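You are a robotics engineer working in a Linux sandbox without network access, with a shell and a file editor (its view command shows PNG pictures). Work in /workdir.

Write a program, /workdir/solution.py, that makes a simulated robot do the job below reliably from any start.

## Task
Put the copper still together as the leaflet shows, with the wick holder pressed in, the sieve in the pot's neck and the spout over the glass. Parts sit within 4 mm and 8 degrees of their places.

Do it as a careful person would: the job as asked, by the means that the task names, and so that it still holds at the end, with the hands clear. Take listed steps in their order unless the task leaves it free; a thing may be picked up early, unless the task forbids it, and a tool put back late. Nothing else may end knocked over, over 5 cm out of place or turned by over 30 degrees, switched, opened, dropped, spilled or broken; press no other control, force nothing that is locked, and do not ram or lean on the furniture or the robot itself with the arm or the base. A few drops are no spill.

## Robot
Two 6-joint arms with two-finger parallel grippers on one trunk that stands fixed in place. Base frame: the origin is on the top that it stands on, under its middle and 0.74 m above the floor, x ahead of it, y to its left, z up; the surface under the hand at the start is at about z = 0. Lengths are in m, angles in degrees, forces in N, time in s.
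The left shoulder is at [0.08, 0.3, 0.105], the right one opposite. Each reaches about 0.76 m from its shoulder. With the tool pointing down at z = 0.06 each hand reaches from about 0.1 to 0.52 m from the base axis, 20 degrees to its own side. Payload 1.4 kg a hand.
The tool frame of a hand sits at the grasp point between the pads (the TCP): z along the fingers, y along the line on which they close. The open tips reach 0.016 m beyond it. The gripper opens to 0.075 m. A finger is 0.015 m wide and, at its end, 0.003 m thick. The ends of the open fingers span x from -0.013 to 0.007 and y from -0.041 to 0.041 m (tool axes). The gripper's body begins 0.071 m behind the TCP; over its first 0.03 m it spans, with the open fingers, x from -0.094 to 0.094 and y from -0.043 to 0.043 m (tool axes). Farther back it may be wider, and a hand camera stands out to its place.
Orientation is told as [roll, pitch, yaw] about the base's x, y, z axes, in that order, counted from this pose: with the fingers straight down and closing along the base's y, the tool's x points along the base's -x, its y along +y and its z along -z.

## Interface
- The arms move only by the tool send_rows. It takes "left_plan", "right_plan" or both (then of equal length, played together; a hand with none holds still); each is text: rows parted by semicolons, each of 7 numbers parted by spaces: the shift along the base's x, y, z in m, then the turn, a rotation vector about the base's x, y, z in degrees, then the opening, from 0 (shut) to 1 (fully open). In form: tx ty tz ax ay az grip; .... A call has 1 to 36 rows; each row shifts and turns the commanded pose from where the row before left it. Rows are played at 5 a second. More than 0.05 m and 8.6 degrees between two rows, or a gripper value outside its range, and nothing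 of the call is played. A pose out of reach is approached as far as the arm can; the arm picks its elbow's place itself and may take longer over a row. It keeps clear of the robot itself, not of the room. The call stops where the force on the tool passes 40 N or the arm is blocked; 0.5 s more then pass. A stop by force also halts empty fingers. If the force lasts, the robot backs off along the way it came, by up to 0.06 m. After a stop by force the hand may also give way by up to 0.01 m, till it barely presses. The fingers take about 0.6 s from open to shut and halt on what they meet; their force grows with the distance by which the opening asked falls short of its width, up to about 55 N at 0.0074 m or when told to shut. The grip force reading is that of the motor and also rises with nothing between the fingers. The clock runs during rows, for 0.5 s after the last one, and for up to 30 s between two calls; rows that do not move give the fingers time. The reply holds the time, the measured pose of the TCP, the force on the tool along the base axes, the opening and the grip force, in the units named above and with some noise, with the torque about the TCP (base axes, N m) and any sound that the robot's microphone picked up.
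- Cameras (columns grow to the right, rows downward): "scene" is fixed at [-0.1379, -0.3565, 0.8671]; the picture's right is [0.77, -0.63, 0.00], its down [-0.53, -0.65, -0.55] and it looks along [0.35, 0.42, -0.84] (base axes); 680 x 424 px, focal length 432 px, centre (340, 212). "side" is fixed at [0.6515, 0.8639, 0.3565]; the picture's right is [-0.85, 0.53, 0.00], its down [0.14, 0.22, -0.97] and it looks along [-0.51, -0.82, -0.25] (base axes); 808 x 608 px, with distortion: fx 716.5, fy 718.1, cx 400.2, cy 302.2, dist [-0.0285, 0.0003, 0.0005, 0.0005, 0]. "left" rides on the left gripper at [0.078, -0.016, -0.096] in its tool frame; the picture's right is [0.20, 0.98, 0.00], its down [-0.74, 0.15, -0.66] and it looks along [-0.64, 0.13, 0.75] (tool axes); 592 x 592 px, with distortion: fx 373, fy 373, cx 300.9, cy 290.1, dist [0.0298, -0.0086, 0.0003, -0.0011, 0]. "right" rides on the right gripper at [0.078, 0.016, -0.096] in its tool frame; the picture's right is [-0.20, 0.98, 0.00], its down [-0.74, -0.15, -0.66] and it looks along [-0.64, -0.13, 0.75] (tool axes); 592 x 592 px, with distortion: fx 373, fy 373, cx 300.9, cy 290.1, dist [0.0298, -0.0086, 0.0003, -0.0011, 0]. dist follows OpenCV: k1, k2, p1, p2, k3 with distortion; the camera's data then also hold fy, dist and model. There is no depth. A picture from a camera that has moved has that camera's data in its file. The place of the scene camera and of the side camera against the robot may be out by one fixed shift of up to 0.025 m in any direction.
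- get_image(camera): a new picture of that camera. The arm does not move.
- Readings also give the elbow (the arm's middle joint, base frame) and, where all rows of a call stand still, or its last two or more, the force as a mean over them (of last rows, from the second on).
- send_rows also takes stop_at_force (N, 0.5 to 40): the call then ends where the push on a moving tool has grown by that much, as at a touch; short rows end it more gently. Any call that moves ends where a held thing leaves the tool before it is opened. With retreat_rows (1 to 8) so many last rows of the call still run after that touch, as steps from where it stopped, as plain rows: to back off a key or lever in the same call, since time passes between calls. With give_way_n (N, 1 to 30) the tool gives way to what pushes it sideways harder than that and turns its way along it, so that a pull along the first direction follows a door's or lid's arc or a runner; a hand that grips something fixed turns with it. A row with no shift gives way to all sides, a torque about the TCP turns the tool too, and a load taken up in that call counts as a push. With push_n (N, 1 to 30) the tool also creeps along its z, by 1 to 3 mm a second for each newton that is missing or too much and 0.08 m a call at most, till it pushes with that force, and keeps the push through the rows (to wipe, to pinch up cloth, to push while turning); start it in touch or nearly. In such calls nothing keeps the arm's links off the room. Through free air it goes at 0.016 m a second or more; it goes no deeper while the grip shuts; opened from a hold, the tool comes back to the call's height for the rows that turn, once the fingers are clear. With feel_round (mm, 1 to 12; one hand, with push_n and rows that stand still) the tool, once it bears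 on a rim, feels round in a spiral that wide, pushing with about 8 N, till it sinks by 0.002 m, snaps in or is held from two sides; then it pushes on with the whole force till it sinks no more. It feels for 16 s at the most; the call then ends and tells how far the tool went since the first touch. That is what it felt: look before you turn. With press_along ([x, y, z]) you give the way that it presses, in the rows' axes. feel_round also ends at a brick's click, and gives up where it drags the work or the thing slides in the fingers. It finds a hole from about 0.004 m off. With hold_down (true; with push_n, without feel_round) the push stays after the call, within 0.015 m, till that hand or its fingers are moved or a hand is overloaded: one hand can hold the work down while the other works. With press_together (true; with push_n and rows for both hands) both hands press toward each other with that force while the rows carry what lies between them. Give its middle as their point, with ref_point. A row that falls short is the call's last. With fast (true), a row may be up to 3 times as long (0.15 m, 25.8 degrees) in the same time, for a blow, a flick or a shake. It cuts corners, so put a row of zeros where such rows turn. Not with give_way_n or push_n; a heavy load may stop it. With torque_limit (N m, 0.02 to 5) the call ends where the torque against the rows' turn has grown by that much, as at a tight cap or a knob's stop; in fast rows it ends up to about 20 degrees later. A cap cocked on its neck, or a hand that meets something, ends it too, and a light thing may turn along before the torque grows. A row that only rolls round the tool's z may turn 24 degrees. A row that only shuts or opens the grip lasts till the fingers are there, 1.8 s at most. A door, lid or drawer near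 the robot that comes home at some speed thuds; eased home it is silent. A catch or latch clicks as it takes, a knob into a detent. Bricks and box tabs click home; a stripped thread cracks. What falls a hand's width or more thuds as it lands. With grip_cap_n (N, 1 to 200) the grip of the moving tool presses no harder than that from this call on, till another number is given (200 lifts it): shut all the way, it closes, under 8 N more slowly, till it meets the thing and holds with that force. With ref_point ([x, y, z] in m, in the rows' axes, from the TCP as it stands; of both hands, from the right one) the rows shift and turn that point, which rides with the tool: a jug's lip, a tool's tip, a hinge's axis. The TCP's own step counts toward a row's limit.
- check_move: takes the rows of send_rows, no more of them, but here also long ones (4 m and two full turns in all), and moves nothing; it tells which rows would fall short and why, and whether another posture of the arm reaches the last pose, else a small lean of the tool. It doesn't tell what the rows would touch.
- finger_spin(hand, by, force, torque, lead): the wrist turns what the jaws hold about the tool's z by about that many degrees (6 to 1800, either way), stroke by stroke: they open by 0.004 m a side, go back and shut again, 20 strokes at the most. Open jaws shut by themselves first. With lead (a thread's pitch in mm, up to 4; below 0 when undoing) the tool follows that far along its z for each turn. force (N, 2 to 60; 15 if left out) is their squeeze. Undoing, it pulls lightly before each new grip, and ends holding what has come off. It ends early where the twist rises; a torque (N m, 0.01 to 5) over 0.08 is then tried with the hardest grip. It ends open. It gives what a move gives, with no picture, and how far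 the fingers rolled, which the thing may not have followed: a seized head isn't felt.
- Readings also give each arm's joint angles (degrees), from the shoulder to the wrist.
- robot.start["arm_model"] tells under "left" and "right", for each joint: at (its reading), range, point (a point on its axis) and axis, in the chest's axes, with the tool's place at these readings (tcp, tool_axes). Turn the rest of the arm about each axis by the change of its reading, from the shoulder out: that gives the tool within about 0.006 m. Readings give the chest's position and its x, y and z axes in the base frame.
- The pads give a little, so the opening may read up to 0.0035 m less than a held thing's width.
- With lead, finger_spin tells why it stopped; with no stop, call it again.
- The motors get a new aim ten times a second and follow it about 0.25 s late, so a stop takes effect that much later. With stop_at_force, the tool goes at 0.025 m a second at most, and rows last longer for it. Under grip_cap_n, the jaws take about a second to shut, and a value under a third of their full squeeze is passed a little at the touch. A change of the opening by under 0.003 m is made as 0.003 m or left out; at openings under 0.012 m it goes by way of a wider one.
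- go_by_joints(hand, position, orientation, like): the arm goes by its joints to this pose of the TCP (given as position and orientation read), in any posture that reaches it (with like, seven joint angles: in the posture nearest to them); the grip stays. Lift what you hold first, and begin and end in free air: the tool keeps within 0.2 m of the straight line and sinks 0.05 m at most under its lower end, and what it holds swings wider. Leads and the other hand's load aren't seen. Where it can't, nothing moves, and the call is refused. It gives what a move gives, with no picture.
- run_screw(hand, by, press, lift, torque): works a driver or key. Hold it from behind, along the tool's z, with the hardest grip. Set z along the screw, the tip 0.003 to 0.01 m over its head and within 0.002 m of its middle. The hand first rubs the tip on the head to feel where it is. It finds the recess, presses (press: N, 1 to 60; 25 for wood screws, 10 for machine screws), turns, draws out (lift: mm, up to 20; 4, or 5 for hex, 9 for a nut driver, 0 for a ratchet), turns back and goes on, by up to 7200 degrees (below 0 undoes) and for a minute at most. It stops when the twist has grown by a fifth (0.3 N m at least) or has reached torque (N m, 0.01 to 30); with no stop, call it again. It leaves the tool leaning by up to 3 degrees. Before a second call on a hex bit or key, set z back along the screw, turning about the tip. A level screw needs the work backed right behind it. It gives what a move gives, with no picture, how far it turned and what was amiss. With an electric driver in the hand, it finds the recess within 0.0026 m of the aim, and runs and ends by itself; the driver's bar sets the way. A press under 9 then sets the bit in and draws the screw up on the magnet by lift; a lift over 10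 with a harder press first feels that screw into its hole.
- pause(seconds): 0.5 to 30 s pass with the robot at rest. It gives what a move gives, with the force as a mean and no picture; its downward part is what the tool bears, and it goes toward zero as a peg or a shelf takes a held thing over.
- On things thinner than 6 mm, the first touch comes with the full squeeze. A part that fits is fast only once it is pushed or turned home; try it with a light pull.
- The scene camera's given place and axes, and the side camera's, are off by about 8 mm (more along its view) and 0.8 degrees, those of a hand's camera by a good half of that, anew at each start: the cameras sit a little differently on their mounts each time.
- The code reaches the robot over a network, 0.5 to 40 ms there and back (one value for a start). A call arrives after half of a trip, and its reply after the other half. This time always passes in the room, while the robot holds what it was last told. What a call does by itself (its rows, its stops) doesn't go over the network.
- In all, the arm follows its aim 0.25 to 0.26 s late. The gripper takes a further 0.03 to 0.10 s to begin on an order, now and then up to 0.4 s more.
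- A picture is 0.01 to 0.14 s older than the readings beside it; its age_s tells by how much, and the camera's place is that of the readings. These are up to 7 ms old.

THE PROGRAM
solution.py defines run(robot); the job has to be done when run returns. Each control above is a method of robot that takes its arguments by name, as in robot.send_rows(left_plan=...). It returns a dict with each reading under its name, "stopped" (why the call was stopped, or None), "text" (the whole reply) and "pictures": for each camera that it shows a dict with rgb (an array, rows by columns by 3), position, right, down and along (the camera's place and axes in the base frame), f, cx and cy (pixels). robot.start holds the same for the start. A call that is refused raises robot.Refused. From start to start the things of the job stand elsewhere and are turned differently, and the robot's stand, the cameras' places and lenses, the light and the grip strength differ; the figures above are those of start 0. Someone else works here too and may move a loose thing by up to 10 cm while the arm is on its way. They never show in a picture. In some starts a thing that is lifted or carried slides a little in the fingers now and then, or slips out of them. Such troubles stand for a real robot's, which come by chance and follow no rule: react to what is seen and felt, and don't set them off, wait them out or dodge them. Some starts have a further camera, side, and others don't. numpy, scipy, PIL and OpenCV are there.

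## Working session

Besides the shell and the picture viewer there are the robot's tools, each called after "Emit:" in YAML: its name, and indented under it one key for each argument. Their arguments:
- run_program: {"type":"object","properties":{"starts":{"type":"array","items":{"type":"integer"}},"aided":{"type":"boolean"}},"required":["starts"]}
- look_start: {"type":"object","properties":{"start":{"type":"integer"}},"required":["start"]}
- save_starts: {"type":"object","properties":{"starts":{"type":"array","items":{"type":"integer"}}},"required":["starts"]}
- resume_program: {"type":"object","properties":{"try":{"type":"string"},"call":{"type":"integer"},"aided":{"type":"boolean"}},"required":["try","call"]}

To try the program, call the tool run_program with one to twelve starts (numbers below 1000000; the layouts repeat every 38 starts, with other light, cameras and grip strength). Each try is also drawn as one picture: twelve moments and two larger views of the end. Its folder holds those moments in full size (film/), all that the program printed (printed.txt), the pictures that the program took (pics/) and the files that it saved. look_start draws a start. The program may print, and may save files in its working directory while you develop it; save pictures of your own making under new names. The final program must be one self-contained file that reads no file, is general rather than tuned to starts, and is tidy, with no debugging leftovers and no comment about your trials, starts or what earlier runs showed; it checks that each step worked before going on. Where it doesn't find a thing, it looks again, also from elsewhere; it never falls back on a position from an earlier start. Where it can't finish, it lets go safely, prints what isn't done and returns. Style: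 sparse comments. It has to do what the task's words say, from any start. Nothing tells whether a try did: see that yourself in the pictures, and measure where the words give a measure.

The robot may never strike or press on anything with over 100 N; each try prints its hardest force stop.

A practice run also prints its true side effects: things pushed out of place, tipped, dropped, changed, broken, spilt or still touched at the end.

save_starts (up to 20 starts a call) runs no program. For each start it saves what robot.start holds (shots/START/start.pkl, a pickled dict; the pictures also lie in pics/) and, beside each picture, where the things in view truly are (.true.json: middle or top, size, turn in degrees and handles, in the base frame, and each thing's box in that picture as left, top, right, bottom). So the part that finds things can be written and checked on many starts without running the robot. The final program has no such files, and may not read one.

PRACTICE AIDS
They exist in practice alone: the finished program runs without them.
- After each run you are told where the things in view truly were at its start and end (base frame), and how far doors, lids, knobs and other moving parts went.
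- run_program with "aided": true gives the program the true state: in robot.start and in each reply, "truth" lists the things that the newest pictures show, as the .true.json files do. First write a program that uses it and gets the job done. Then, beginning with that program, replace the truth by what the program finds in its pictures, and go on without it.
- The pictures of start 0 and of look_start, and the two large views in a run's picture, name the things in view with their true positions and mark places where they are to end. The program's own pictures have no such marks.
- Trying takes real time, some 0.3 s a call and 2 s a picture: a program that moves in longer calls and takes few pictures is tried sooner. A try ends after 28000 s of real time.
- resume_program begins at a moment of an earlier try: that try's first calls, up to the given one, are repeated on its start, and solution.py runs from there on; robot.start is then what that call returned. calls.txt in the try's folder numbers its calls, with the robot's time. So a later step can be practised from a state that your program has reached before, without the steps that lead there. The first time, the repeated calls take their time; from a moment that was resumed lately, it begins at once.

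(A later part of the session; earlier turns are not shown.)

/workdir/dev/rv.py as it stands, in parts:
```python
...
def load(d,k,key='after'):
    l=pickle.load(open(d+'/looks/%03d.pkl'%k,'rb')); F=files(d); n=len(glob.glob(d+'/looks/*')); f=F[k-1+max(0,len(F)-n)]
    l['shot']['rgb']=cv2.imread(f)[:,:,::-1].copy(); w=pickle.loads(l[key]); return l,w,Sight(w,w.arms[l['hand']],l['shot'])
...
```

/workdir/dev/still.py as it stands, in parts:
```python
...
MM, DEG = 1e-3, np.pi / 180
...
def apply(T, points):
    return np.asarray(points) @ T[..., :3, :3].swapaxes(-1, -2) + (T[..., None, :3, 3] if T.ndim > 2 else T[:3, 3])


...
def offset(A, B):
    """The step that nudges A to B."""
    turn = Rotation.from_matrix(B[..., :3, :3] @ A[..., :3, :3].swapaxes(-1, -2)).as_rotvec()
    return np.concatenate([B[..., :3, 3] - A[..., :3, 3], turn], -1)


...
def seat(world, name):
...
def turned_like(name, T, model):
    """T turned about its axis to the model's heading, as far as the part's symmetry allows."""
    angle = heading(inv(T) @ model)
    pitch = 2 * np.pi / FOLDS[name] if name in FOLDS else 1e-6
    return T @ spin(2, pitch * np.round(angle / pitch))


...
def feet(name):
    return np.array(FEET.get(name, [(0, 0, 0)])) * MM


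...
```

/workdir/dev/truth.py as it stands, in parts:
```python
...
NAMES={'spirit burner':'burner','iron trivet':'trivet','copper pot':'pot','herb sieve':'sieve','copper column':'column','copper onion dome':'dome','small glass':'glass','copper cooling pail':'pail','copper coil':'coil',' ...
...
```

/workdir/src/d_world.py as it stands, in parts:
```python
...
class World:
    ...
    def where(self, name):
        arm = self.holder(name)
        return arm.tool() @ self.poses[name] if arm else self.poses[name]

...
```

Emit:
run_program:
  starts: [39,41]
  aided: true

```text
start 39: the program ran to its end; ended at 540 s after 373 calls; force stops 0; side effects: still neck is still touched; picture: runs/022_start39/film.png
truly, at the start (base frame, m): spirit burner middle [0.286, 0.485, 0.015], turned 22.0 degrees; iron trivet middle [0.512, 0.549, 0.034], turned 121.0 degrees; copper pot middle [0.512, 0.359, 0.045], turned -76.0 degrees; herb sieve middle [0.477, 0.07, 0.019], turned -160.0 degrees; copper column middle [0.427, 0.242, 0.029], turned -14.0 degrees; copper onion dome middle [0.075, 0.16, 0.037], turned -127.0 degrees; small glass middle [0.389, -0.361, 0.02], turned 20.0 degrees; copper cooling pail middle [0.211, -0.063, 0.045], turned 47.0 degrees; copper coil middle [0.229, -0.283, 0.025], turned -87.0 degrees; swan neck pipe middle [0.47, -0.235, 0.077], turned -90.0 degrees; round thermometer middle [0.319, -0.18, 0.016], turned -151.0 degrees; wick holder middle [0.492, -0.086, 0.011], turned 11.0 degrees; leaflet middle [0.634, 0.045, 0.133], turned -91.0 degrees
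truly, at the end (base frame, m): spirit burner middle [0.331, 0.125, 0.035], turned 149.0 degrees; iron trivet middle [0.33, 0.125, 0.054], turned 30.0 degrees; copper pot middle [0.33, 0.126, 0.125], turned -106.0 degrees; herb sieve middle [0.329, 0.126, 0.169], turned -149.0 degrees; copper column middle [0.329, 0.126, 0.187], turned 44.0 degrees; copper onion dome middle [0.329, 0.127, 0.24], turned 150.0 degrees; small glass middle [0.331, -0.071, 0.04], turned 60.0 degrees; copper cooling pail middle [0.33, -0.019, 0.115], turned -90.0 degrees; copper coil middle [0.33, -0.006, 0.135], turned -128.0 degrees; swan neck pipe middle [0.348, 0.253, 0.389], turned 26.0 degrees; round thermometer middle [0.319, -0.18, 0.016], turned -151.0 degrees; wick holder middle [0.331, 0.125, 0.055], turned -179.0 degrees
t 540 calls 373 pics 111 cpu 60 MB 175 todo ['pipe', 'thermometer']

start 41: the program ran to its end; ended at 927 s after 657 calls; force stops 0; side effects: still gauge is still touched; picture: runs/022_start41/film.png
truly, at the start (base frame, m): spirit burner middle [0.194, -0.119, 0.015], turned 178.0 degrees; iron trivet middle [0.165, 0.083, 0.034], turned -138.0 degrees; copper pot middle [0.349, 0.395, 0.045], turned -158.0 degrees; herb sieve middle [0.467, 0.107, 0.019], turned -21.0 degrees; copper column middle [0.434, 0.212, 0.029], turned 99.0 degrees; copper onion dome middle [0.316, 0.255, 0.037], turned -171.0 degrees; small glass middle [0.478, 0.004, 0.02], turned 172.0 degrees; copper cooling pail middle [0.375, -0.345, 0.045], turned -26.0 degrees; copper coil middle [0.279, -0.51, 0.024], turned 2.0 degrees; swan neck pipe middle [0.47, -0.335, 0.077], turned -90.0 degrees; round thermometer middle [0.589, -0.317, 0.016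], turned 22.0 degrees; wick holder middle [0.215, -0.252, 0.011], turned -2.0 degrees; leaflet middle [0.649, -0.05, 0.133], turned -90.0 degrees
truly, at the end (base frame, m): spirit burner middle [0.33, 0.024, 0.035], turned -45.0 degrees; iron trivet middle [0.33, 0.025, 0.054], turned -90.0 degrees; copper pot middle [0.33, 0.024, 0.125], turned 134.0 degrees; herb sieve middle [0.329, 0.025, 0.169], turned -45.0 degrees; copper column middle [0.33, 0.024, 0.187], turned 150.0 degrees; copper onion dome middle [0.331, 0.024, 0.24], turned 105.0 degrees; small glass middle [0.33, -0.17, 0.04], turned 149.0 degrees; copper cooling pail middle [0.33, -0.119, 0.115], turned -90.0 degrees; copper coil middle [0.33, -0.106, 0.135], turned 157.0 degrees; swan neck pipe middle [0.331, -0.041, 0.251], turned -90.0 degrees; round thermometer middle [0.344, 0.298, 0.369], turned -41.0 degrees; wick holder middle [0.33, 0.024, 0.055], turned -168.0 degrees
t 927 calls 657 pics 180 cpu 141 MB 256 todo ['thermometer']
```

```bash
cd /workdir; tail -1 tmp/l1.log | cut -c1-20; grep -v "  pic " runs/022_start39/log.txt | cut -c1-200 | head -120
```

```text
start75 qa 0.39 0.29
ADVANCE burner call 12 t 22 cpu 3
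  plan burner left w 48 d 11 seat cost 5.3 legs 1 lean 0 0 0.2s
  pick burner 
ADVANCE burner call 24 t 36 cpu 5
  plan burner left w 47 d 0 seat cost 6.8 legs 1 lean None 0 0.1s
  insert burner 
  release left 
ADVANCE burner call 35 t 54 cpu 7
ADVANCE wick call 35 t 54 cpu 7
  plan wick right w 22 d 11 seat cost 7.8 legs 1 lean 37 52 0.1s
  pick wick 
ADVANCE wick call 50 t 74 cpu 8
  plan wick right w 20 d 0 seat cost 7.5 legs 1 lean None 52 0.1s
  insert wick 
  release right 
ADVANCE wick call 67 t 101 cpu 12
  press wick
!! force [ 0.4 -0.4 10.6] [ 0.2 -0.6  0.1] : [0.034, -0.37, 0.351]
left joints allow a turn about the tool's z of: [210.0, -30.0]
chest position: [-0.0001, -0.0001, 0.1051]
chest axes: [[1.0, 0.0, 0.0001], [0.0, 1.0, 0.0], [-0.0001, 0.0, 1.0]]
   SOUND ['heard: snap']
!! force [ 0.1  1.4 16.2] [-0.3 -0.8 -1.8] 351]
left joints allow a turn about the tool's z of: [210.0, -30.0]
chest position: [-0.0001, -0.0001, 0.1051]
chest axes: [[1.0, 0.0, 0.0002], [0.0, 1.0, 0.0001], [-0.0002, -0.0001, 1.0]]
heard: snap
!! force [-0.1  2.6 21.9] [-0.4 -0.6 -2.3] 4, -0.37, 0.351]
left joints allow a turn about the tool's z of: [210.0, -30.0]
chest position: [-0.0001, -0.0001, 0.1051]
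chest axes: [[1.0, 0.0, 0.0002], [0.0, 1.0, 0.0001], [-0.0002, -0.0001, 1.0]]
!! force [-1.8  4.7 24.1] [-1.1 -0.  -3.4] 4, -0.37, 0.351]
left joints allow a turn about the tool's z of: [210.0, -30.0]
chest position: [-0.0001, -0.0001, 0.1051]
chest axes: [[1.0, 0.0, 0.0003], [0.0, 1.0, 0.0001], [-0.0003, -0.0001, 1.0]]
!! force [-1.4  4.5 27.6] [-2.3  0.4 -6.9] 4, -0.37, 0.351]
left joints allow a turn about the tool's z of: [210.0, -30.0]
chest position: [-0.0001, -0.0001, 0.1051]
chest axes: [[1.0, 0.0, 0.0003], [0.0, 1.0, 0.0001], [-0.0003, -0.0001, 1.0]]
!! force [-2.2  4.9 28. ] [-2.4  0.6 -7.2] 4, -0.37, 0.351]
left joints allow a turn about the tool's z of: [210.0, -30.0]
chest position: [-0.0001, -0.0001, 0.1051]
chest axes: [[1.0, 0.0, 0.0003], [0.0, 1.0, 0.0001], [-0.0003, -0.0001, 1.0]]
!! force [-3.   5.5 29. ] [-2.6  1.2 -7.3] 4, -0.37, 0.351]
left joints allow a turn about the tool's z of: [210.0, -30.0]
chest position: [-0.0001, -0.0001, 0.1051]
chest axes: [[1.0, 0.0, 0.0003], [0.0, 1.0, 0.0001], [-0.0003, -0.0001, 1.0]]
!! force [-2.3  4.2 30.6] [-2.8  1.5 -7.4] 4, -0.37, 0.351]
left joints allow a turn about the tool's z of: [210.0, -30.0]
chest position: [-0.0001, -0.0001, 0.1051]
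chest axes: [[1.0, 0.0, 0.0003], [0.0, 1.0, 0.0001], [-0.0003, -0.0001, 1.0]]
ADVANCE wick call 86 t 133 cpu 13
ADVANCE trivet call 86 t 133 cpu 13
  plan trivet left w 10 d 3 seat cost 5.9 legs 1 lean 23 22 0.1s
  pick trivet 
ADVANCE trivet call 98 t 148 cpu 15
  plan trivet left w 11 d 0 seat cost 6.3 legs 1 lean None 23 0.1s
  insert trivet 
  release left 
ADVANCE trivet call 113 t 170 cpu 18
ADVANCE pot call 113 t 170 cpu 18
  plan pot left w 48 d 6 seat cost 5.4 legs 1 lean 23 22 0.1s
  pick pot 
ADVANCE pot call 124 t 184 cpu 19
  plan pot left w 48 d 0 seat cost 6.4 legs 1 lean None 22 0.0s
  insert pot 
  release left 
ADVANCE pot call 138 t 202 cpu 22
ADVANCE sieve call 138 t 202 cpu 22
  plan sieve left w 12 d 11 seat cost 5.9 legs 1 lean 30 30 0.1s
  pick sieve 
ADVANCE sieve call 149 t 216 cpu 24
  plan sieve left w 12 d 0 seat cost 6.5 legs 1 lean None 30 0.1s
  insert sieve 
  release left 
ADVANCE sieve call 160 t 231 cpu 26
ADVANCE column call 160 t 231 cpu 26
  plan column left w 48 d 0 seat cost 5.0 legs 1 lean 30 30 0.2s
  pick column 
ADVANCE column call 173 t 246 cpu 28
  plan column left w 46 d 0 seat cost 6.4 legs 1 lean None 30 0.1s
  insert column 
  release left 
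ADVANCE column call 185 t 263 cpu 31
ADVANCE dome call 185 t 263 cpu 31
  plan dome right w 19 d 4 seat cost 6.1 legs 1 lean 60 60 0.1s
  pick dome 
ADVANCE dome call 197 t 277 cpu 32
  plan dome right w 18 d 0 seat cost 7.0 legs 1 lean None 60 0.1s
  insert dome 
  release right 
ADVANCE dome call 212 t 299 cpu 33
ADVANCE glass call 212 t 299 cpu 33
  plan glass right w 40 d 0 seat cost 5.0 legs 1 lean 23 22 0.2s
  pick glass 
ADVANCE glass call 223 t 316 cpu 35
  plan glass right w 39 d 0 seat cost 6.6 legs 1 lean None 22 0.1s
  insert glass 
  release right 
ADVANCE glass call 234 t 330 cpu 37
ADVANCE pail call 234 t 330 cpu 37
  plan pail right w 4 d 7 seat cost 6.0 legs 1 lean 22 22 0.1s
  pick pail 
ADVANCE pail call 248 t 351 cpu 39
  plan pail right w 5 d 0 seat cost 7.0 legs 1 lean None 22 0.0s
  insert pail 
  release right 
ADVANCE pail call 273 t 383 cpu 43
ADVANCE coil call 273 t 383 cpu 43
  plan coil right w 51 d -3 lay cost 13.9 legs 2 lean 6 8 0.7s
  pick coil 
ADVANCE coil call 286 t 399 cpu 45
  plan coil right w 48 d 0 lay cost 13.2 legs 2 lean None 8 1.1s
  lay coil 
  release right 
ADVANCE coil call 294 t 416 cpu 48
  plan coil right w 18 d 10 seat cost 5.8 legs 1 lean 40 52 0.1s
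  pick coil 
ADVANCE coil call 306 t 432 cpu 50
  plan coil right w 18 d 0 seat cost 6.9 legs 1 lean None 53 0.0s
```

View /workdir/runs/022_start41/film.png

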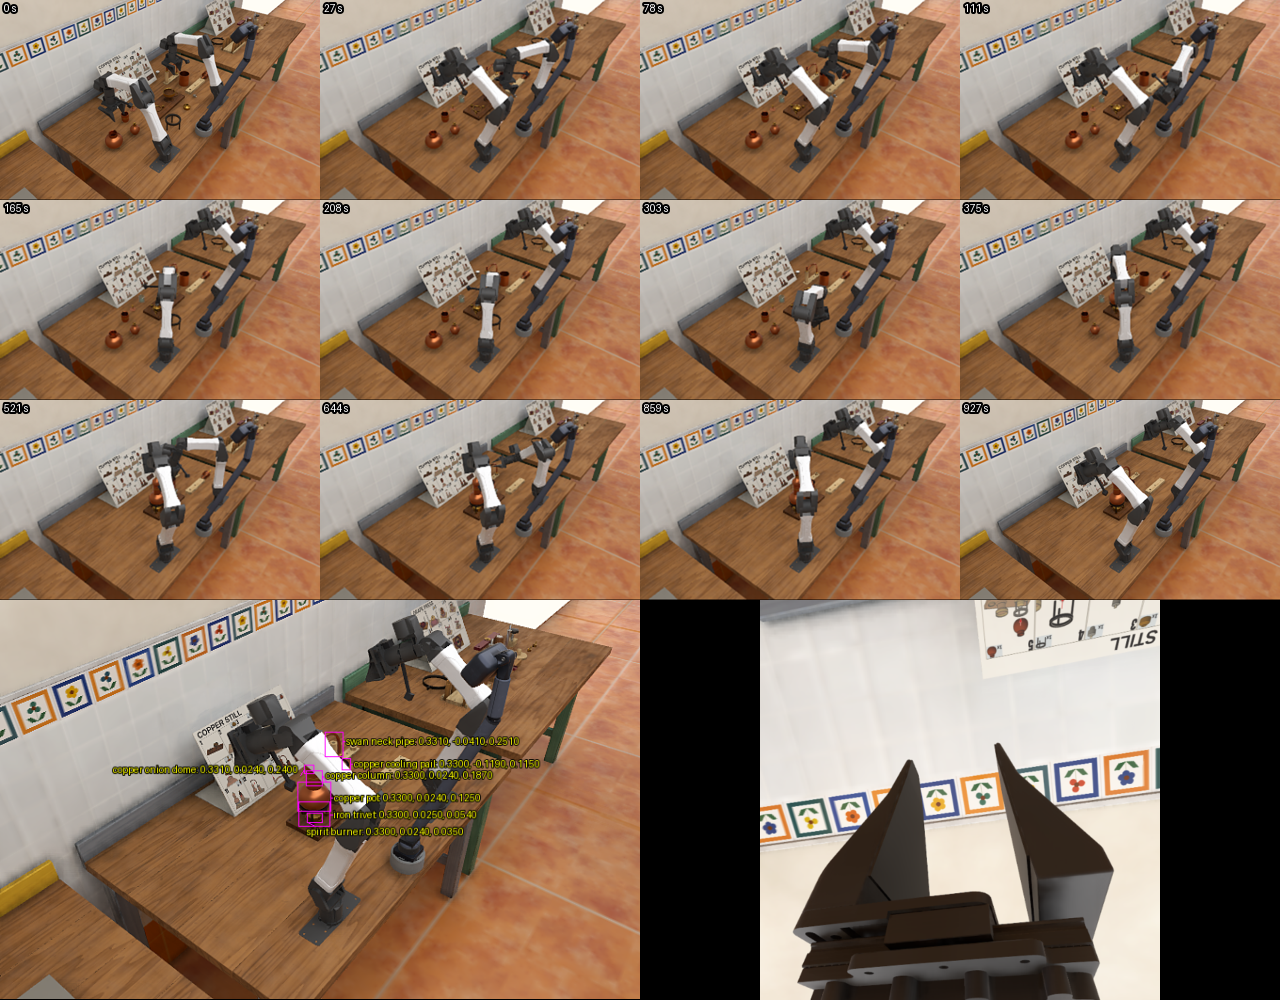

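```bash
cd /workdir/dev; cp still.py ../tmp/still_bak.py; cut -c1-150 ../tmp/l1.log | sed 's/array//g' | tail -30; (setsid nohup python3 train.py /workdir/data/w3.pkl 60 0.012 /workdir/data/w2.pkl '/workdir/data/s[0-9]*.pkl' > /workdir/tmp/t3.log 2>&1 &) ; history 2>/dev/null | tail -1; ls ../tmp/*.log; tail -3 ../tmp/t2.log
```

```text
start46 qa 0.41 0.28 {'coil': (605, 584, 270, 90, ([ 0.2, -0.1,  0.1])), 'wick': (107, 37, 180, 90, ([ 0.7,  0.2, -0.3]))} [] [] [329.89  24
start47 qa 0.42 0.17 {'coil': (712, 641, 270, 90, ([-0.1, -0. ,  0.4])), 'wick': (89, 23, 180, 89, ([ 0.1, -0.3,  0. ]))} [] [] [330.08 -24.
start48 qa 0.41 0.29 {'coil': (608, 589, 270, 91, ([-0.2, -0.3, -0.3])), 'wick': (60, 32, 180, 89, ([-0.7,  0.5, -0.1]))} [] [] [329.91 224.
start49 qa 0.41 0.26 {'coil': (735, 695, 90, 90, ([-0.6, -0.2, -0. ])), 'wick': (61, -29, 181, 89, ([-0.5, -0.8,  0. ]))} [] [] [330.14 -75.
start50 qa 0.46 0.31 {'coil': (736, 723, 270, 90, ([-0.3, -0.6,  0. ])), 'thermometer': (106, -8, 270, 91, ([ 0.1, -0.3, -0.1])), 'wick': (8
start51 qa 0.37 0.21 {'coil': (382, 319, 270, 91, ([ 0.4, -0.3, -0.4])), 'wick': (61, -3, 180, 89, ([ 0.3, -0.8, -0.3]))} [] [] [330.35 325.
start52 qa 0.40 0.12 {'coil': (750, 733, 270, 90, ([ 0.7, -0.5,  0.2])), 'wick': (46, -22, 180, 88, ([-0.6, -0.3,  0.6]))} [] [] [330.18  24
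start53 qa 0.42 0.22 {'coil': (771, 718, 90, 90, ([0. , 0.1, 0.5])), 'wick': (27, -14, 180, 89, ([ 0.3, -0.6,  0.5]))} [] [] [329.97 -25.04]
start54 qa 0.37 0.15 {'coil': (446, 416, 270, 90, ([ 0.4, -0.2, -0.1])), 'wick': (100, 27, 180, 91, ([ 0.9,  0. , -0.7]))} [] [] [330.57 -75
start55 qa 0.38 0.14 {'coil': (486, 464, 270, 90, ([-0.4, -0.3, -0. ])), 'wick': (12, -15, 180, 90, ([ 0.1, -0.5, -0.1]))} [] [] [330.05 -74
start56 qa 0.42 0.23 {'coil': (442, 413, 270, 90, ([-0.1, -0.6,  0.4])), 'wick': (103, 35, 196, 47, ([-0.5,  0. , -0.2]))} [] [] [330.11 124
start57 qa 0.33 0.17 {'coil': (683, 641, 271, 90, ([ 0.2, -0.8,  0.3])), 'wick': (26, -49, 180, 90, ([ 0. , -0.1, -0.1]))} [] [] [330.26 224
start58 qa 0.37 0.22 {'coil': (487, 472, 90, 90, ([-0.1, -0.6,  0.1])), 'wick': (109, 51, 90, 90, ([-0.3, -0.7, -0.5]))} [] [] [329.82 175.0
start59 qa 0.34 0.20 {'coil': (624, 544, 270, 89, ([ 0. , -0.5,  1.1])), 'wick': (55, 6, 179, 90, ([ 0.4, -1.1, -0.1]))} [] [] [330.2  224.9
start60 qa 0.41 0.16 {'coil': (776, 775, 270, 90, ([-0.3, -0.3,  0.1])), 'wick': (79, -2, 180, 89, ([-0.1,  0.3, -0.1]))} [] [] [329.51 325.
start61 qa 0.43 0.19 {'coil': (528, 495, 270, 90, ([ 0.1, -1. , -0. ])), 'wick': (108, 34, 270, 89, ([ 0.4, -0.3,  0. ]))} [] [] [330.22 125
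start62 qa 0.46 0.26 {'coil': (684, 669, 270, 90, ([-0. , -0.9,  0. ])), 'thermometer': (153, 87, 249, 58, ([-0.3, -0.9, -0.2])), 'wick': (7
start63 qa 0.42 0.25 {'coil': (729, 723, 269, 89, ([-0.2,  0.4,  1.5])), 'wick': (63, 33, 181, 90, ([-0.4, -1.1,  0.1]))} [] [] [330.17 -75.
start64 qa 0.38 0.26 {'coil': (377, 374, 271, 90, ([-0.1,  0.5,  0.1])), 'thermometer': (110, 97, 230, 60, ([-0.4, -0.9, -0.9])), 'wick': (7
start65 qa 0.40 0.22 {'coil': (349, 339, 270, 90, ([ 0.2, -0.3, -0.1])), 'wick': (95, -22, 179, 90, ([-0.2, -0.6, -0.1]))} [] [] [329.89 125
start66 qa 0.45 0.26 {'coil': (662, 635, 269, 90, ([ 0.3,  0.3, -0.3])), 'wick': (51, 8, 181, 90, ([-0.4, -0.8,  0.1]))} [] [] [330.18  24.9
start67 qa 0.41 0.24 {'coil': (758, 743, 269, 90, ([-0.3,  0.1,  0.2])), 'wick': (111, 53, 181, 90, ([ 0.6,  0.1, -0.3]))} [] [] [330.07 -75
start68 qa 0.40 0.22 {'coil': (842, 761, 270, 90, ([-0.7,  0.3,  0. ])), 'wick': (82, 43, 180, 90, ([ 0.2, -0. ,  0. ]))} [] [] [329.65 125.
start69 qa 0.39 0.19 {'coil': (592, 590, 269, 91, ([-0.1,  0.3, -0.8])), 'wick': (77, -47, 179, 90, ([ 0. , -0.4, -0.7]))} [] [] [330.03  24
start70 qa 0.41 0.29 {'coil': (662, 642, 270, 90, ([-0.5,  0.1,  0. ])), 'wick': (71, 25, 180, 89, ([-0.3, -0.3, -0. ]))} [] [] [330.04  25.
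start71 qa 0.39 0.01 {'coil': (788, 755, 270, 91, ([0.7, 0.3, 0.5])), 'wick': (55, -21, 179, 88, ([1.1, 0.7, 0.5]))} [] [] [329.8   25.09]
start72 qa 0.36 0.09 {'coil': (535, 534, 270, 90, ([ 0.6, -0.1, -0.5])), 'wick': (78, -26, 271, 90, ([-0.3, -0.7, -0.1]))} [] [] [329.76 -75
start73 qa 0.43 0.26 {'coil': (694, 607, 269, 90, ([ 0.5,  0. , -0.2])), 'wick': (93, 26, 180, 90, ([ 0.6, -0.6,  0. ]))} [] [] [ 330.1 -175
start74 qa 0.39 0.18 {'coil': (800, 798, 270, 90, ([-0.6,  0. ,  0.1])), 'wick': (87, 32, 181, 90, ([ 0.4, -0.6,  0.3]))} [] [] [280.12  74.
start75 qa 0.39 0.29 {'coil': (581, 581, 269, 90, ([-0.2, -0.7, -0.3])), 'wick': (56, 11, 180, 90, ([ 0. , -0.3, -0.1]))} [] [] [330.07  24.
../tmp/l1.log
../tmp/l2.log
../tmp/lab1.log
../tmp/lab2.log
../tmp/t3.log
../tmp/train1.log
../tmp/train2.logtail: cannot open '../tmp/t2.log' for reading: No such file or directory
```

```bash
cd /workdir; sed -n '/ADVANCE coil call 306/,$p' runs/022_start39/log.txt | cut -c1-200 | head -70; echo ======;  sed -n '/ADVANCE pipe/,$p' runs/022_start41/log.txt | cut -c1-180 | head -90
```

```text
ADVANCE coil call 306 t 432 cpu 50
  plan coil right w 18 d 0 seat cost 6.9 legs 1 lean None 53 0.0s
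  insert coil 
  pic 92 c309 r 0.3s triv:0.03/879 colu:0.35/3310 dome:0.26/9953 glas:0.11/1218 pail:0.02/2401 boar:0.19/7890 coil:0.20/6829 | pail[-0.2  0.5 -0. ]/0.1(0.0) coil[ 0. -0. -0.]/0.6(2.0)
  pic 93 c311 r 0.3s triv:0.03/278 colu:0.39/3368 dome:0.24/10156 glas:0.10/1362 pail:0.01/2945 leaf:0.22/8671 boar:0.19/5322 coil:0.19/7322 | pail[-0.2  0.4 -0. ]/0.1(0.0) coil[-0.1  0.   0.1]/0.1(1.
  pic 94 c313 r 0.4s triv:0.05/1298 dome:0.01/466 glas:0.18/1904 pail:0.03/6509 boar:0.19/9133 coil:0.26/7117 | pail[-0.2  0.4 -0. ]/0.1(0.0) coil[ 0.  -0.1 -0. ]/0.1(2.0)
  pic 95 c318 r 0.3s triv:0.09/1909 glas:0.20/2006 pail:0.02/6030 boar:0.25/9043 coil:0.21/7783 | pail[-0.2  0.4 -0. ]/0.1(0.0) coil[ 0.   0.  -0.1]/0.1(1.0)
  release right 
  pic 96 c323 r 0.4s burn:0.00/139 triv:0.19/1940 colu:0.00/1747 glas:0.07/2160 pail:0.09/11981 boar:0.29/13435 coil:0.29/7012 | pail[ 0.8  0.4 -0. ]/0.1(0.0) coil[ 0.1  0.4 -0. ]/0.5(0.0)
ADVANCE coil call 323 t 459 cpu 52
ADVANCE pipe call 323 t 459 cpu 52
  plan pipe right w 10 d 2 seat cost 5.6 legs 1 lean 78 78 0.1s
  pick pipe 
  pic 97 c326 r 0.5s burn:0.01/201 triv:0.33/207 pot:0.01/123 colu:0.09/602 dome:0.28/1128 pail:0.08/1216 pipe:0.69/6450 coil:0.01/399 | dome[-0.   0.   0.1]/0.0(0.0) pipe[ 0.  -0.1 -0. ]/0.0(0.0)
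  pic 98 c328 r 0.5s burn:0.01/365 pot:0.18/1112 dome:0.01/87 pipe:0.50/11099 | dome[-0.   0.   0.1]/0.0(0.0) pipe[ 0.  -0.1 -0. ]/0.0(0.0)
  pic 99 c331 r 0.5s burn:0.00/652 pot:0.09/1488 dome:0.01/95 pipe:0.23/20658 boar:0.49/27816 | dome[-0.   0.   0.1]/0.0(0.0) pipe[ 0.  -0.1 -0. ]/0.0(0.0)
  pic 100 c335 r 0.4s burn:0.01/551 triv:0.48/790 pot:0.14/2059 colu:0.08/673 dome:0.00/0 pail:0.40/10178 pipe:0.17/19203 boar:0.40/18487 coil:0.02/322 | dome[-0.   0.   0.1]/0.0(0.0) pipe[-0.  -0.1  
ADVANCE pipe call 335 t 480 cpu 55
  plan pipe right w 11 d 0 seat cost 6.8 legs 1 lean None 78 0.0s
  insert pipe 
  pic 101 c337 r 0.3s colu:0.02/2974 dome:0.19/13264 pipe:0.14/19422 | dome[-0.   0.   0.1]/0.0(0.0) pipe[-0.1  0.1 -0. ]/0.3(1.0)
  pic 102 c339 r 0.3s colu:0.04/5704 dome:0.13/11418 pipe:0.12/22154 | dome[-0.   0.   0.1]/0.0(0.0) pipe[-0.3  0.1  0. ]/0.2(1.0)
  pic 103 c347 r 0.3s colu:0.06/7067 dome:0.11/10513 pipe:0.08/23322 | dome[-0.  -1.   0.1]/0.0(0.0) pipe[ 0.3 -0.1  0.1]/0.2(1.0)
  pic 104 c349 r 0.3s colu:0.03/5325 dome:0.12/13608 pipe:0.11/26166 | dome[-0.   0.   0.1]/0.0(0.0) pipe[ 0.4 -0.2  0.2]/0.1(1.0)
  pic 105 c352 r 0.3s colu:0.04/8368 dome:0.11/11750 pipe:0.10/25509 | dome[-0.   0.   0.1]/0.0(0.0) pipe[-0.1 -0.   0.1]/0.1(1.0)
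  release right 
  pic 106 c357 r 0.4s pot:0.01/732 dome:0.48/9881 pipe:0.43/11282 | dome[0.9 0.  0.1]/0.0(0.0) pipe[0.4 0.7 0.1]/1.2(0.0)
ADVANCE pipe call 357 t 507 cpu 57
  plan pipe left w 10 d 2 seat cost 5.7 legs 1 lean 87 87 0.0s
  pick pipe 
  pic 107 c360 l 0.4s dome:0.11/10444 pipe:0.51/9431 boar:0.16/1206 coil:0.46/3313 | dome[0.9 0.  0.1]/0.0(0.0) pipe[-0.2 -0.1 -0.1]/0.5(0.0)
  pic 108 c362 l 0.3s colu:0.01/451 dome:0.09/20781 pail:0.31/8800 pipe:0.36/12175 boar:0.22/3024 coil:0.43/4902 | dome[0.9 0.  0.1]/0.0(0.0) pipe[-0.2 -0.1 -0.1]/0.4(0.0)
  pic 109 c365 l 0.3s dome:0.12/26381 pail:0.30/4920 pipe:0.20/22848 ther:0.46/215 boar:0.21/2269 coil:0.45/5359 | dome[0.8 0.  0.1]/0.0(0.0) pipe[-0.2 -0.1 -0.1]/0.3(0.0)
  pic 110 c369 l 0.3s dome:0.03/6154 pail:0.16/872 pipe:0.13/35511 boar:0.20/3996 coil:0.13/1662 | dome[ 0.8 -0.9  0.1]/0.0(0.0) pipe[ 0.3  0.2 -0.3]/7.6(7.0)
ADVANCE pipe call 369 t 529 cpu 59
  plan pipe left w 10 d 0 seat cost 7.0 legs 1 lean None 92 0.0s
  insert pipe 
  pic 111 c371 l 0.3s dome:0.17/5758 pail:0.27/2314 pipe:0.08/26295 boar:0.17/2621 coil:0.10/3184 | dome[ 0.8 -0.9  0.1]/0.0(0.0) pipe[-0.7 -0.2 -0.6]/11.0(6.0)
!! the place is out of the left arm's reach
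ADVANCE pipe call 371 t 531 cpu 59
!! no way to bring the pipe to its place
ADVANCE pipe call 371 t 531 cpu 59
!! no way to bring the pipe to its place
ADVANCE pipe call 371 t 531 cpu 59
!! no way to bring the pipe to its place
ADVANCE pipe call 371 t 531 cpu 60
!! no way to bring the pipe to its place
ADVANCE pipe call 371 t 531 cpu 60
!! no way to bring the pipe to its place
ADVANCE pipe call 371 t 531 cpu 60
!! no way to bring the pipe to its place
ADVANCE pipe call 371 t 531 cpu 60
!! no way to bring the pipe to its place
ADVANCE pipe call 371 t 531 cpu 60
!! no way to bring the pipe to its place
ADVANCE pipe call 371 t 531 cpu 60
!! no way to bring the pipe to its place
ADVANCE pipe call 371 t 531 cpu 60
!! no way to bring the pipe to its place
!! gave up on the pipe
!! not done: ['pipe', 'thermometer']
======
ADVANCE pipe call 446 t 634 cpu 76
  plan pipe right w 10 d 2 seat cost 5.4 legs 1 lean 71 71 0.1s
  pick pipe 
  pic 121 c448 r 0.4s colu:0.12/558 dome:0.37/1157 pipe:0.78/5429 coil:0.01/696 | dome[-0.2  0.2 -0. ]/0.0(0.0) pipe[ 0.1 -0.1 -0.1]/0.0(0.0)
  pic 122 c450 r 0.3s pot:0.06/517 dome:0.00/0 glas:0.45/2850 pail:0.36/4649 pipe:0.61/7415 | dome[-0.2  0.2 -0. ]/0.0(0.0) pipe[ 0.1 -0.2 -0.1]/0.0(0.0)
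  pic 123 c453 r 0.3s burn:0.00/445 triv:0.43/660 pot:0.13/865 dome:0.00/0 glas:0.10/722 pail:0.14/2658 pipe:0.37/15183 | dome[-0.2  0.1 -0. ]/0.0(0.0) pipe[ 0.1 -0.2 -0.1]/0.0(0.0
  pic 124 c457 r 0.3s burn:0.00/271 pot:0.14/1797 dome:0.00/0 pail:0.17/4678 pipe:0.32/12961 | dome[-0.2  0.1 -0. ]/0.0(0.0) pipe[-0.1 -0.1 -0. ]/0.4(1.0)
ADVANCE pipe call 457 t 649 cpu 78
  plan pipe right w 11 d 0 seat cost 6.5 legs 1 lean None 70 0.0s
  insert pipe 
  pic 125 c459 r 0.2s pot:0.00/410 dome:0.58/15393 pipe:0.28/11729 leaf:0.22/5230 | dome[-0.2  0.1 -0. ]/0.0(0.0) pipe[ 0. -0.  0.]/0.0(1.0)
  pic 126 c461 r 0.2s pot:0.10/1229 dome:0.68/12600 pipe:0.33/12777 leaf:0.42/6137 | dome[-0.2  0.1 -0. ]/0.0(0.0) pipe[ 0.   0.1 -0.1]/0.1(1.0)
  pic 127 c470 r 0.4s pot:0.11/2420 dome:0.58/14715 pipe:0.28/12243 leaf:0.43/6264 | dome[-0.1  0.2 -0. ]/0.0(0.0) pipe[-0.  -0.   0.1]/0.1(1.0)
  release right 
  pic 128 c475 r 0.5s pot:0.32/5321 colu:0.30/9205 dome:0.63/8785 pipe:0.55/7934 leaf:0.13/2549 | dome[-0.1 -0.8 -0. ]/0.0(0.0) pipe[-0.2  0.7 -0.4]/0.6(0.0)
ADVANCE pipe call 475 t 672 cpu 80
ADVANCE thermometer call 475 t 672 cpu 80
  plan thermometer right w 30 d 12 lay cost 13.9 legs 2 lean 45 45 2.4s
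  pick thermometer 
  pic 129 c478 r 0.3s ther:0.70/2758 boar:0.47/14568 | pipe[-0.4  0.4 -0.5]/0.1(0.0) ther[ 0. -0. -0.]/0.0(0.0)
  pic 130 c480 r 0.2s ther:0.73/4182 boar:0.46/12639 | pipe[-0.4  0.4 -0.5]/0.1(0.0) ther[ 0. -0. -0.]/0.0(0.0)
  pic 131 c483 r 0.3s ther:0.70/5554 | pipe[-0.3  0.3 -0.4]/0.1(0.0) ther[ 0. -0. -0.]/0.0(0.0)
  pic 132 c488 r 0.2s ther:0.76/5987 boar:0.42/13063 | pipe[-0.3  0.3 -0.4]/0.1(0.0) ther[0.6 0.  0.4]/1.1(2.0)
ADVANCE thermometer call 488 t 696 cpu 83
  plan thermometer right w 28 d 0 lay cost 12.3 legs 2 lean None 45 1.3s
  lay thermometer 
!! no free way for the right arm
ADVANCE thermometer call 488 t 696 cpu 104
  plan thermometer right w 28 d 0 lay cost 12.3 legs 2 lean None 45 1.3s
  lay thermometer 
  pic 133 c491 r 0.4s burn:0.17/2111 triv:0.06/486 pot:0.28/361 pail:0.07/289 pipe:0.00/0 ther:0.52/5710 wick:0.05/567 | pipe[-0.3  0.3 -0.4]/0.1(0.0) ther[-0.3  0.5 -0.8]/91.3(91.
  release right 
  pic 134 c496 r 0.4s burn:0.02/844 triv:0.06/378 pot:0.04/790 pail:0.26/2722 pipe:0.00/0 ther:0.27/4106 | pipe[-0.2  0.2 -0.4]/0.1(0.0) ther[ 0.1 -0.3 -0. ]/90.0(90.0)
ADVANCE thermometer call 496 t 744 cpu 123
  plan thermometer left w 30 d 8 seat cost 5.8 legs 1 lean 0 90 0.1s
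  pick thermometer 
  pic 135 c499 l 0.4s triv:0.02/1629 glas:0.28/958 pail:0.22/1923 pipe:0.00/0 ther:0.10/2056 | pipe[-0.2  0.2 -0.3]/0.1(0.0) ther[ 0.1 -0.1 -0. ]/90.0(90.0)
  pic 136 c501 l 0.3s ther:0.39/4407 | pipe[-0.2  0.2 -0.3]/0.1(0.0) ther[ 0.  -0.1 -0. ]/90.0(90.0)
  pic 137 c504 l 0.3s ther:0.19/6634 | pipe[-0.2  0.2 -0.3]/0.1(0.0) ther[ 0.  -0.1 -0. ]/90.0(90.0)
  pic 138 c508 l 0.2s ther:0.05/6487 | pipe[-0.2  0.2 -0.3]/0.1(0.0) ther[-0.1  0.1  0.2]/90.0(90.0)
ADVANCE thermometer call 508 t 764 cpu 125
  plan thermometer left w 28 d 0 seat cost 6.6 legs 1 lean None 90 0.1s
  insert thermometer 
  pic 139 c510 l 0.2s pipe:0.22/12099 ther:0.03/6003 leaf:0.01/568 | pipe[-0.2  0.2 -0.3]/0.1(0.0) ther[0.1 0.  0. ]/0.0(1.0)
  pic 140 c512 l 0.3s dome:0.02/2016 pipe:0.35/16757 ther:0.05/6119 leaf:0.08/3918 | pipe[-0.1  0.2 -0.3]/0.1(0.0) ther[-0.2 -0.1 -0.1]/0.1(1.0)
  pic 141 c521 l 0.2s dome:0.04/6711 pipe:0.36/18569 ther:0.07/5225 leaf:0.13/4902 | pipe[-0.1  0.2 -0.3]/0.1(0.0) ther[ 0.  -0.1 -0.1]/0.1(0.0)
  release left 
  pic 142 c526 l 0.3s pipe:0.41/7537 ther:0.04/3175 leaf:0.17/3442 | pipe[-0.1  0.2 -0.2]/0.1(0.0) ther[-0.1  0.1 -0. ]/0.1(0.0)
ADVANCE thermometer call 526 t 788 cpu 127
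  plan thermometer left w 30 d 3 seat cost 5.3 legs 1 lean 53 52 0.1s
  pick thermometer 
  pic 143 c528 l 0.3s pipe:0.83/5367 ther:0.05/1582 boar:0.29/1108 | pipe[-0.1  0.2 -0.3]/0.1(0.0) ther[-0.   0.1 -0. ]/0.1(0.0)
  pic 144 c530 l 0.3s pipe:0.80/9166 ther:0.01/2755 boar:0.41/1152 | pipe[-0.1  0.2 -0.3]/0.1(0.0) ther[-0.  0. -0.]/0.0(0.0)
  pic 145 c533 l 0.3s pipe:0.69/14072 ther:0.00/3402 | pipe[-0.1  0.2 -0.3]/0.1(0.0) ther[-0.  0. -0.]/0.0(0.0)
  pic 146 c538 l 0.3s dome:0.04/4087 pipe:0.83/14160 ther:0.00/3454 boar:0.18/709 | pipe[-1.  -0.7 -0.3]/0.1(0.0) ther[-0.1 -0.   0.1]/0.0(1.0)
ADVANCE thermometer call 538 t 801 cpu 128
  plan thermometer left w 28 d 0 seat cost 6.6 legs 1 lean None 52 0.1s
  insert thermometer 
  pic 147 c540 l 0.3s dome:0.01/1285 pipe:0.80/14455 ther:0.00/3170 boar:0.30/583 | pipe[-1.  -0.7 -0.3]/0.1(0.0) ther[ 0.1  0.1 -0. ]/0.1(1.0)
  pic 148 c542 l 0.3s pipe:0.81/13974 ther:0.00/3972 boar:0.33/904 | pipe[-0.8 -0.6 -0.3]/0.0(0.0) ther[0.  0.1 0. ]/0.1(1.0)
  pic 149 c551 l 0.3s pipe:0.78/13259 ther:0.01/3909 boar:0.40/749 | pipe[-0.7 -0.5 -0.3]/0.1(0.0) ther[-0.1 -0.1 -0.1]/0.2(1.0)
  pic 150 c553 l 0.3s pipe:0.78/13590 ther:0.00/3552 boar:0.28/726 | pipe[-0.6 -0.4 -0.3]/0.1(0.0) ther[ 0.1 -0.   0.1]/0.0(1.0)
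  pic 151 c559 l 0.3s pipe:0.80/13590 ther:0.01/3289 boar:0.39/946 | pipe[-0.5 -0.3 -0.3]/0.1(0.0) ther[-0.  -0.1  0. ]/0.0(1.0)
  release left 
  pic 152 c564 l 0.3s pipe:0.82/9490 ther:0.00/2160 boar:0.42/703 | pipe[ 0.4 -0.3 -0.2]/0.1(0.0) ther[ 0.3 -0.  -0. ]/0.2(0.0)
ADVANCE thermometer call 564 t 828 cpu 131
  plan thermometer left w 30 d 3 seat cost 5.3 legs 1 lean 53 52 0.1s
  pick thermometer 
  pic 153 c566 l 0.4s pipe:0.77/5171 ther:0.05/1816 boar:0.42/1094 | pipe[ 0.4 -0.2 -0.2]/0.1(0.0) ther[ 0.2 -0.  -0. ]/0.1(0.0)
  pic 154 c568 l 0.3s pipe:0.81/9179 ther:0.01/2823 boar:0.42/1208 | pipe[ 0.4 -0.2 -0.2]/0.1(0.0) ther[ 0.1 -0.  -0. ]/0.1(0.0)
  pic 155 c571 l 0.3s pipe:0.76/11903 ther:0.00/3435 | pipe[ 0.3 -0.1 -0.3]/0.1(0.0) ther[ 0.1 -0.  -0. ]/0.1(0.0)
  pic 156 c575 l 0.3s dome:0.08/2755 pipe:0.79/14436 ther:0.00/3399 boar:0.25/806 | pipe[ 0.3 -0.1 -0.2]/0.1(0.0) ther[0.  0.2 0. ]/0.1(1.0)
ADVANCE thermometer call 575 t 839 cpu 132
  plan thermometer left w 28 d 0 seat cost 6.6 legs 1 lean None 53 0.1s
  insert thermometer 
  pic 157 c577 l 0.4s dome:0.00/1348 pipe:0.81/13386 ther:0.00/2933 boar:0.40/665 | pipe[ 0.3 -0.1 -0.2]/0.1(0.0) ther[-0.2  0.  -0.2]/0.1(1.0)
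  pic 158 c579 l 0.4s pipe:0.67/13754 ther:0.00/3575 boar:0.37/948 | pipe[ 0.2 -0.1 -0.2]/0.1(0.0) ther[-0.2 -0.   0.3]/0.0(0.0)
  pic 159 c584 l 0.4s pipe:0.78/13886 ther:0.00/2990 boar:0.45/1233 | pipe[-0.6 -0.  -0.2]/0.1(1.0) ther[-0.2  0.  -0.1]/0.0(0.0)
  release left 
  pic 160 c589 l 0.3s pipe:0.85/8910 ther:0.00/2656 boar:0.34/822 | pipe[ 0.4  0.9 -0.2]/0.1(0.0) ther[ 0.2 -0.2 -0. ]/0.2(0.0)
ADVANCE thermometer call 589 t 854 cpu 134
  plan thermometer left w 30 d 3 seat cost 5.3 legs 1 lean 53 52 0.1s
  pick thermometer 
  pic 161 c591 l 0.2s pipe:0.81/5554 ther:0.07/1935 boar:0.40/1408 | pipe[ 0.3  0.8 -0.2]/0.1(0.0) ther[ 0.1 -0.1 -0. ]/0.1(0.0)
  pic 162 c593 l 0.2s pipe:0.83/9262 ther:0.02/2826 boar:0.32/1725 | pipe[ 0.3  0.8 -0.2]/0.1(0.0) ther[ 0.1 -0.1 -0. ]/0.1(0.0)
  pic 163 c596 l 0.4s pipe:0.74/13391 ther:0.00/3500 boar:0.49/1754 | pipe[ 0.3  0.8 -0.2]/0.1(0.0) ther[ 0.1 -0.1 -0. ]/0.1(0.0)
  pic 164 c601 l 0.2s dome:0.07/2695 pipe:0.81/14366 ther:0.00/2821 boar:0.28/658 | pipe[ 0.2 -0.2 -0.2]/0.1(0.0) ther[ 0.   0.1 -0. ]/0.0(1.0)
ADVANCE thermometer call 601 t 866 cpu 135
  plan thermometer left w 29 d 0 seat cost 6.6 legs 1 lean None 52 0.0s
  insert thermometer 
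```

```bash
cd /workdir/dev; cat ../tmp/train2.log | head; cat > q4.py <<'E'
from wrap import *
import sys
np.set_printoptions(precision=2)
d=glob.glob('/workdir/runs/*'+sys.argv[1])[-1]; n=sys.argv[2]
for k in map(int,sys.argv[3:]):
    l=pickle.load(open(d+'/looks/%03d.pkl'%k,'rb')); w=pickle.loads(l['after'])
    T=turned_like(n,seat(w,n),w.where(n))
    print(k,(apply(w.where(n),feet(n))-apply(T,feet(n)))*1e3,offset(T,w.where(n))[3:]/DEG,[(t['centre'],t['yaw'],t['tilt']) for t in l['truth'] if NAMES.get(t['name'])==n])
E
python3 q4.py 022_start39 pipe 103 104 105 106 107 109; python3 q4.py 022_start41 thermometer 140 141 142 143 150 151 152 153;  python3 rv.py 022_start41 140,141,142,150,151,152 fit thermometer 110; cp ../tmp/a.jpg ../tmp/b.jpg; python3 rv.py 022_start39 101,103,105,106,107,109,92,94,96 fit
```

```text
1498 pictures 163466 weights
500 0.06 0.9870
1000 0.11 0.9685
1500 0.17 0.9437
2000 0.23 0.9163
2500 0.28 0.9101
3000 0.34 0.8913
3500 0.40 0.8535
4000 0.45 0.8371
4500 0.51 0.8111
103 [[-0.88  1.71  9.05]
 [-0.43  1.92  8.72]] [ 0.15 -0.09  0.14] [([0.329, 0.063, 0.259], -90.0, 1)]
104 [[-0.75  0.61 15.03]
 [-0.43  0.66 14.95]] [0.04 0.07 0.18] [([0.329, 0.062, 0.265], -90.0, 1)]
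105 [[-0.05  0.81  7.02]
 [-0.15  0.98  6.74]] [ 0.12 -0.01 -0.05] [([0.33, 0.062, 0.257], -90.0, 1)]
106 [[ 0.32  0.99  2.11]
 [ 1.09  2.49 -0.24]] [ 1.04 -0.53  0.01] [([0.33, 0.061, 0.251], -89.0, 0)]
107 [[-0.4   0.41  1.02]
 [ 0.35  0.82  0.38]] [ 0.29 -0.45  0.05] [([0.33, 0.061, 0.251], -89.0, 0)]
109 [[-0.48  0.41  0.94]
 [ 0.4   0.69  0.5 ]] [ 0.19 -0.26  0.23] [([0.33, 0.061, 0.251], -89.0, 0)]
140 [[ 0.67  1.68 23.74]] [0.02 0.05 0.  ] [([0.331, 0.026, 0.337], -81.0, 1)]
141 [[-0.2   0.6  14.74]] [-0.07 -0.01 -0.  ] [([0.33, 0.025, 0.328], -81.0, 0)]
142 [[0.75 0.85 2.75]] [-0.09 -0.09  0.  ] [([0.331, 0.025, 0.316], -81.0, 0)]
143 [[0.81 0.82 2.77]] [-0.04 -0.05  0.  ] [([0.331, 0.025, 0.316], -81.0, 0)]
150 [[-1.56 -0.66 22.84]] [-0.01 -0.02  0.  ] [([0.329, 0.024, 0.336], -82.0, 1)]
151 [[ 0.23  1.14 11.78]] [ 0.   -0.01 -0.  ] [([0.331, 0.026, 0.325], -81.0, 1)]
152 [[-0.32  0.21  2.73]] [-0.11 -0.17  0.  ] [([0.33, 0.025, 0.316], -81.0, 0)]
153 [[-0.49  0.14  2.74]] [-0.06 -0.09 -0.  ] [([0.33, 0.025, 0.316], -81.0, 0)]
```

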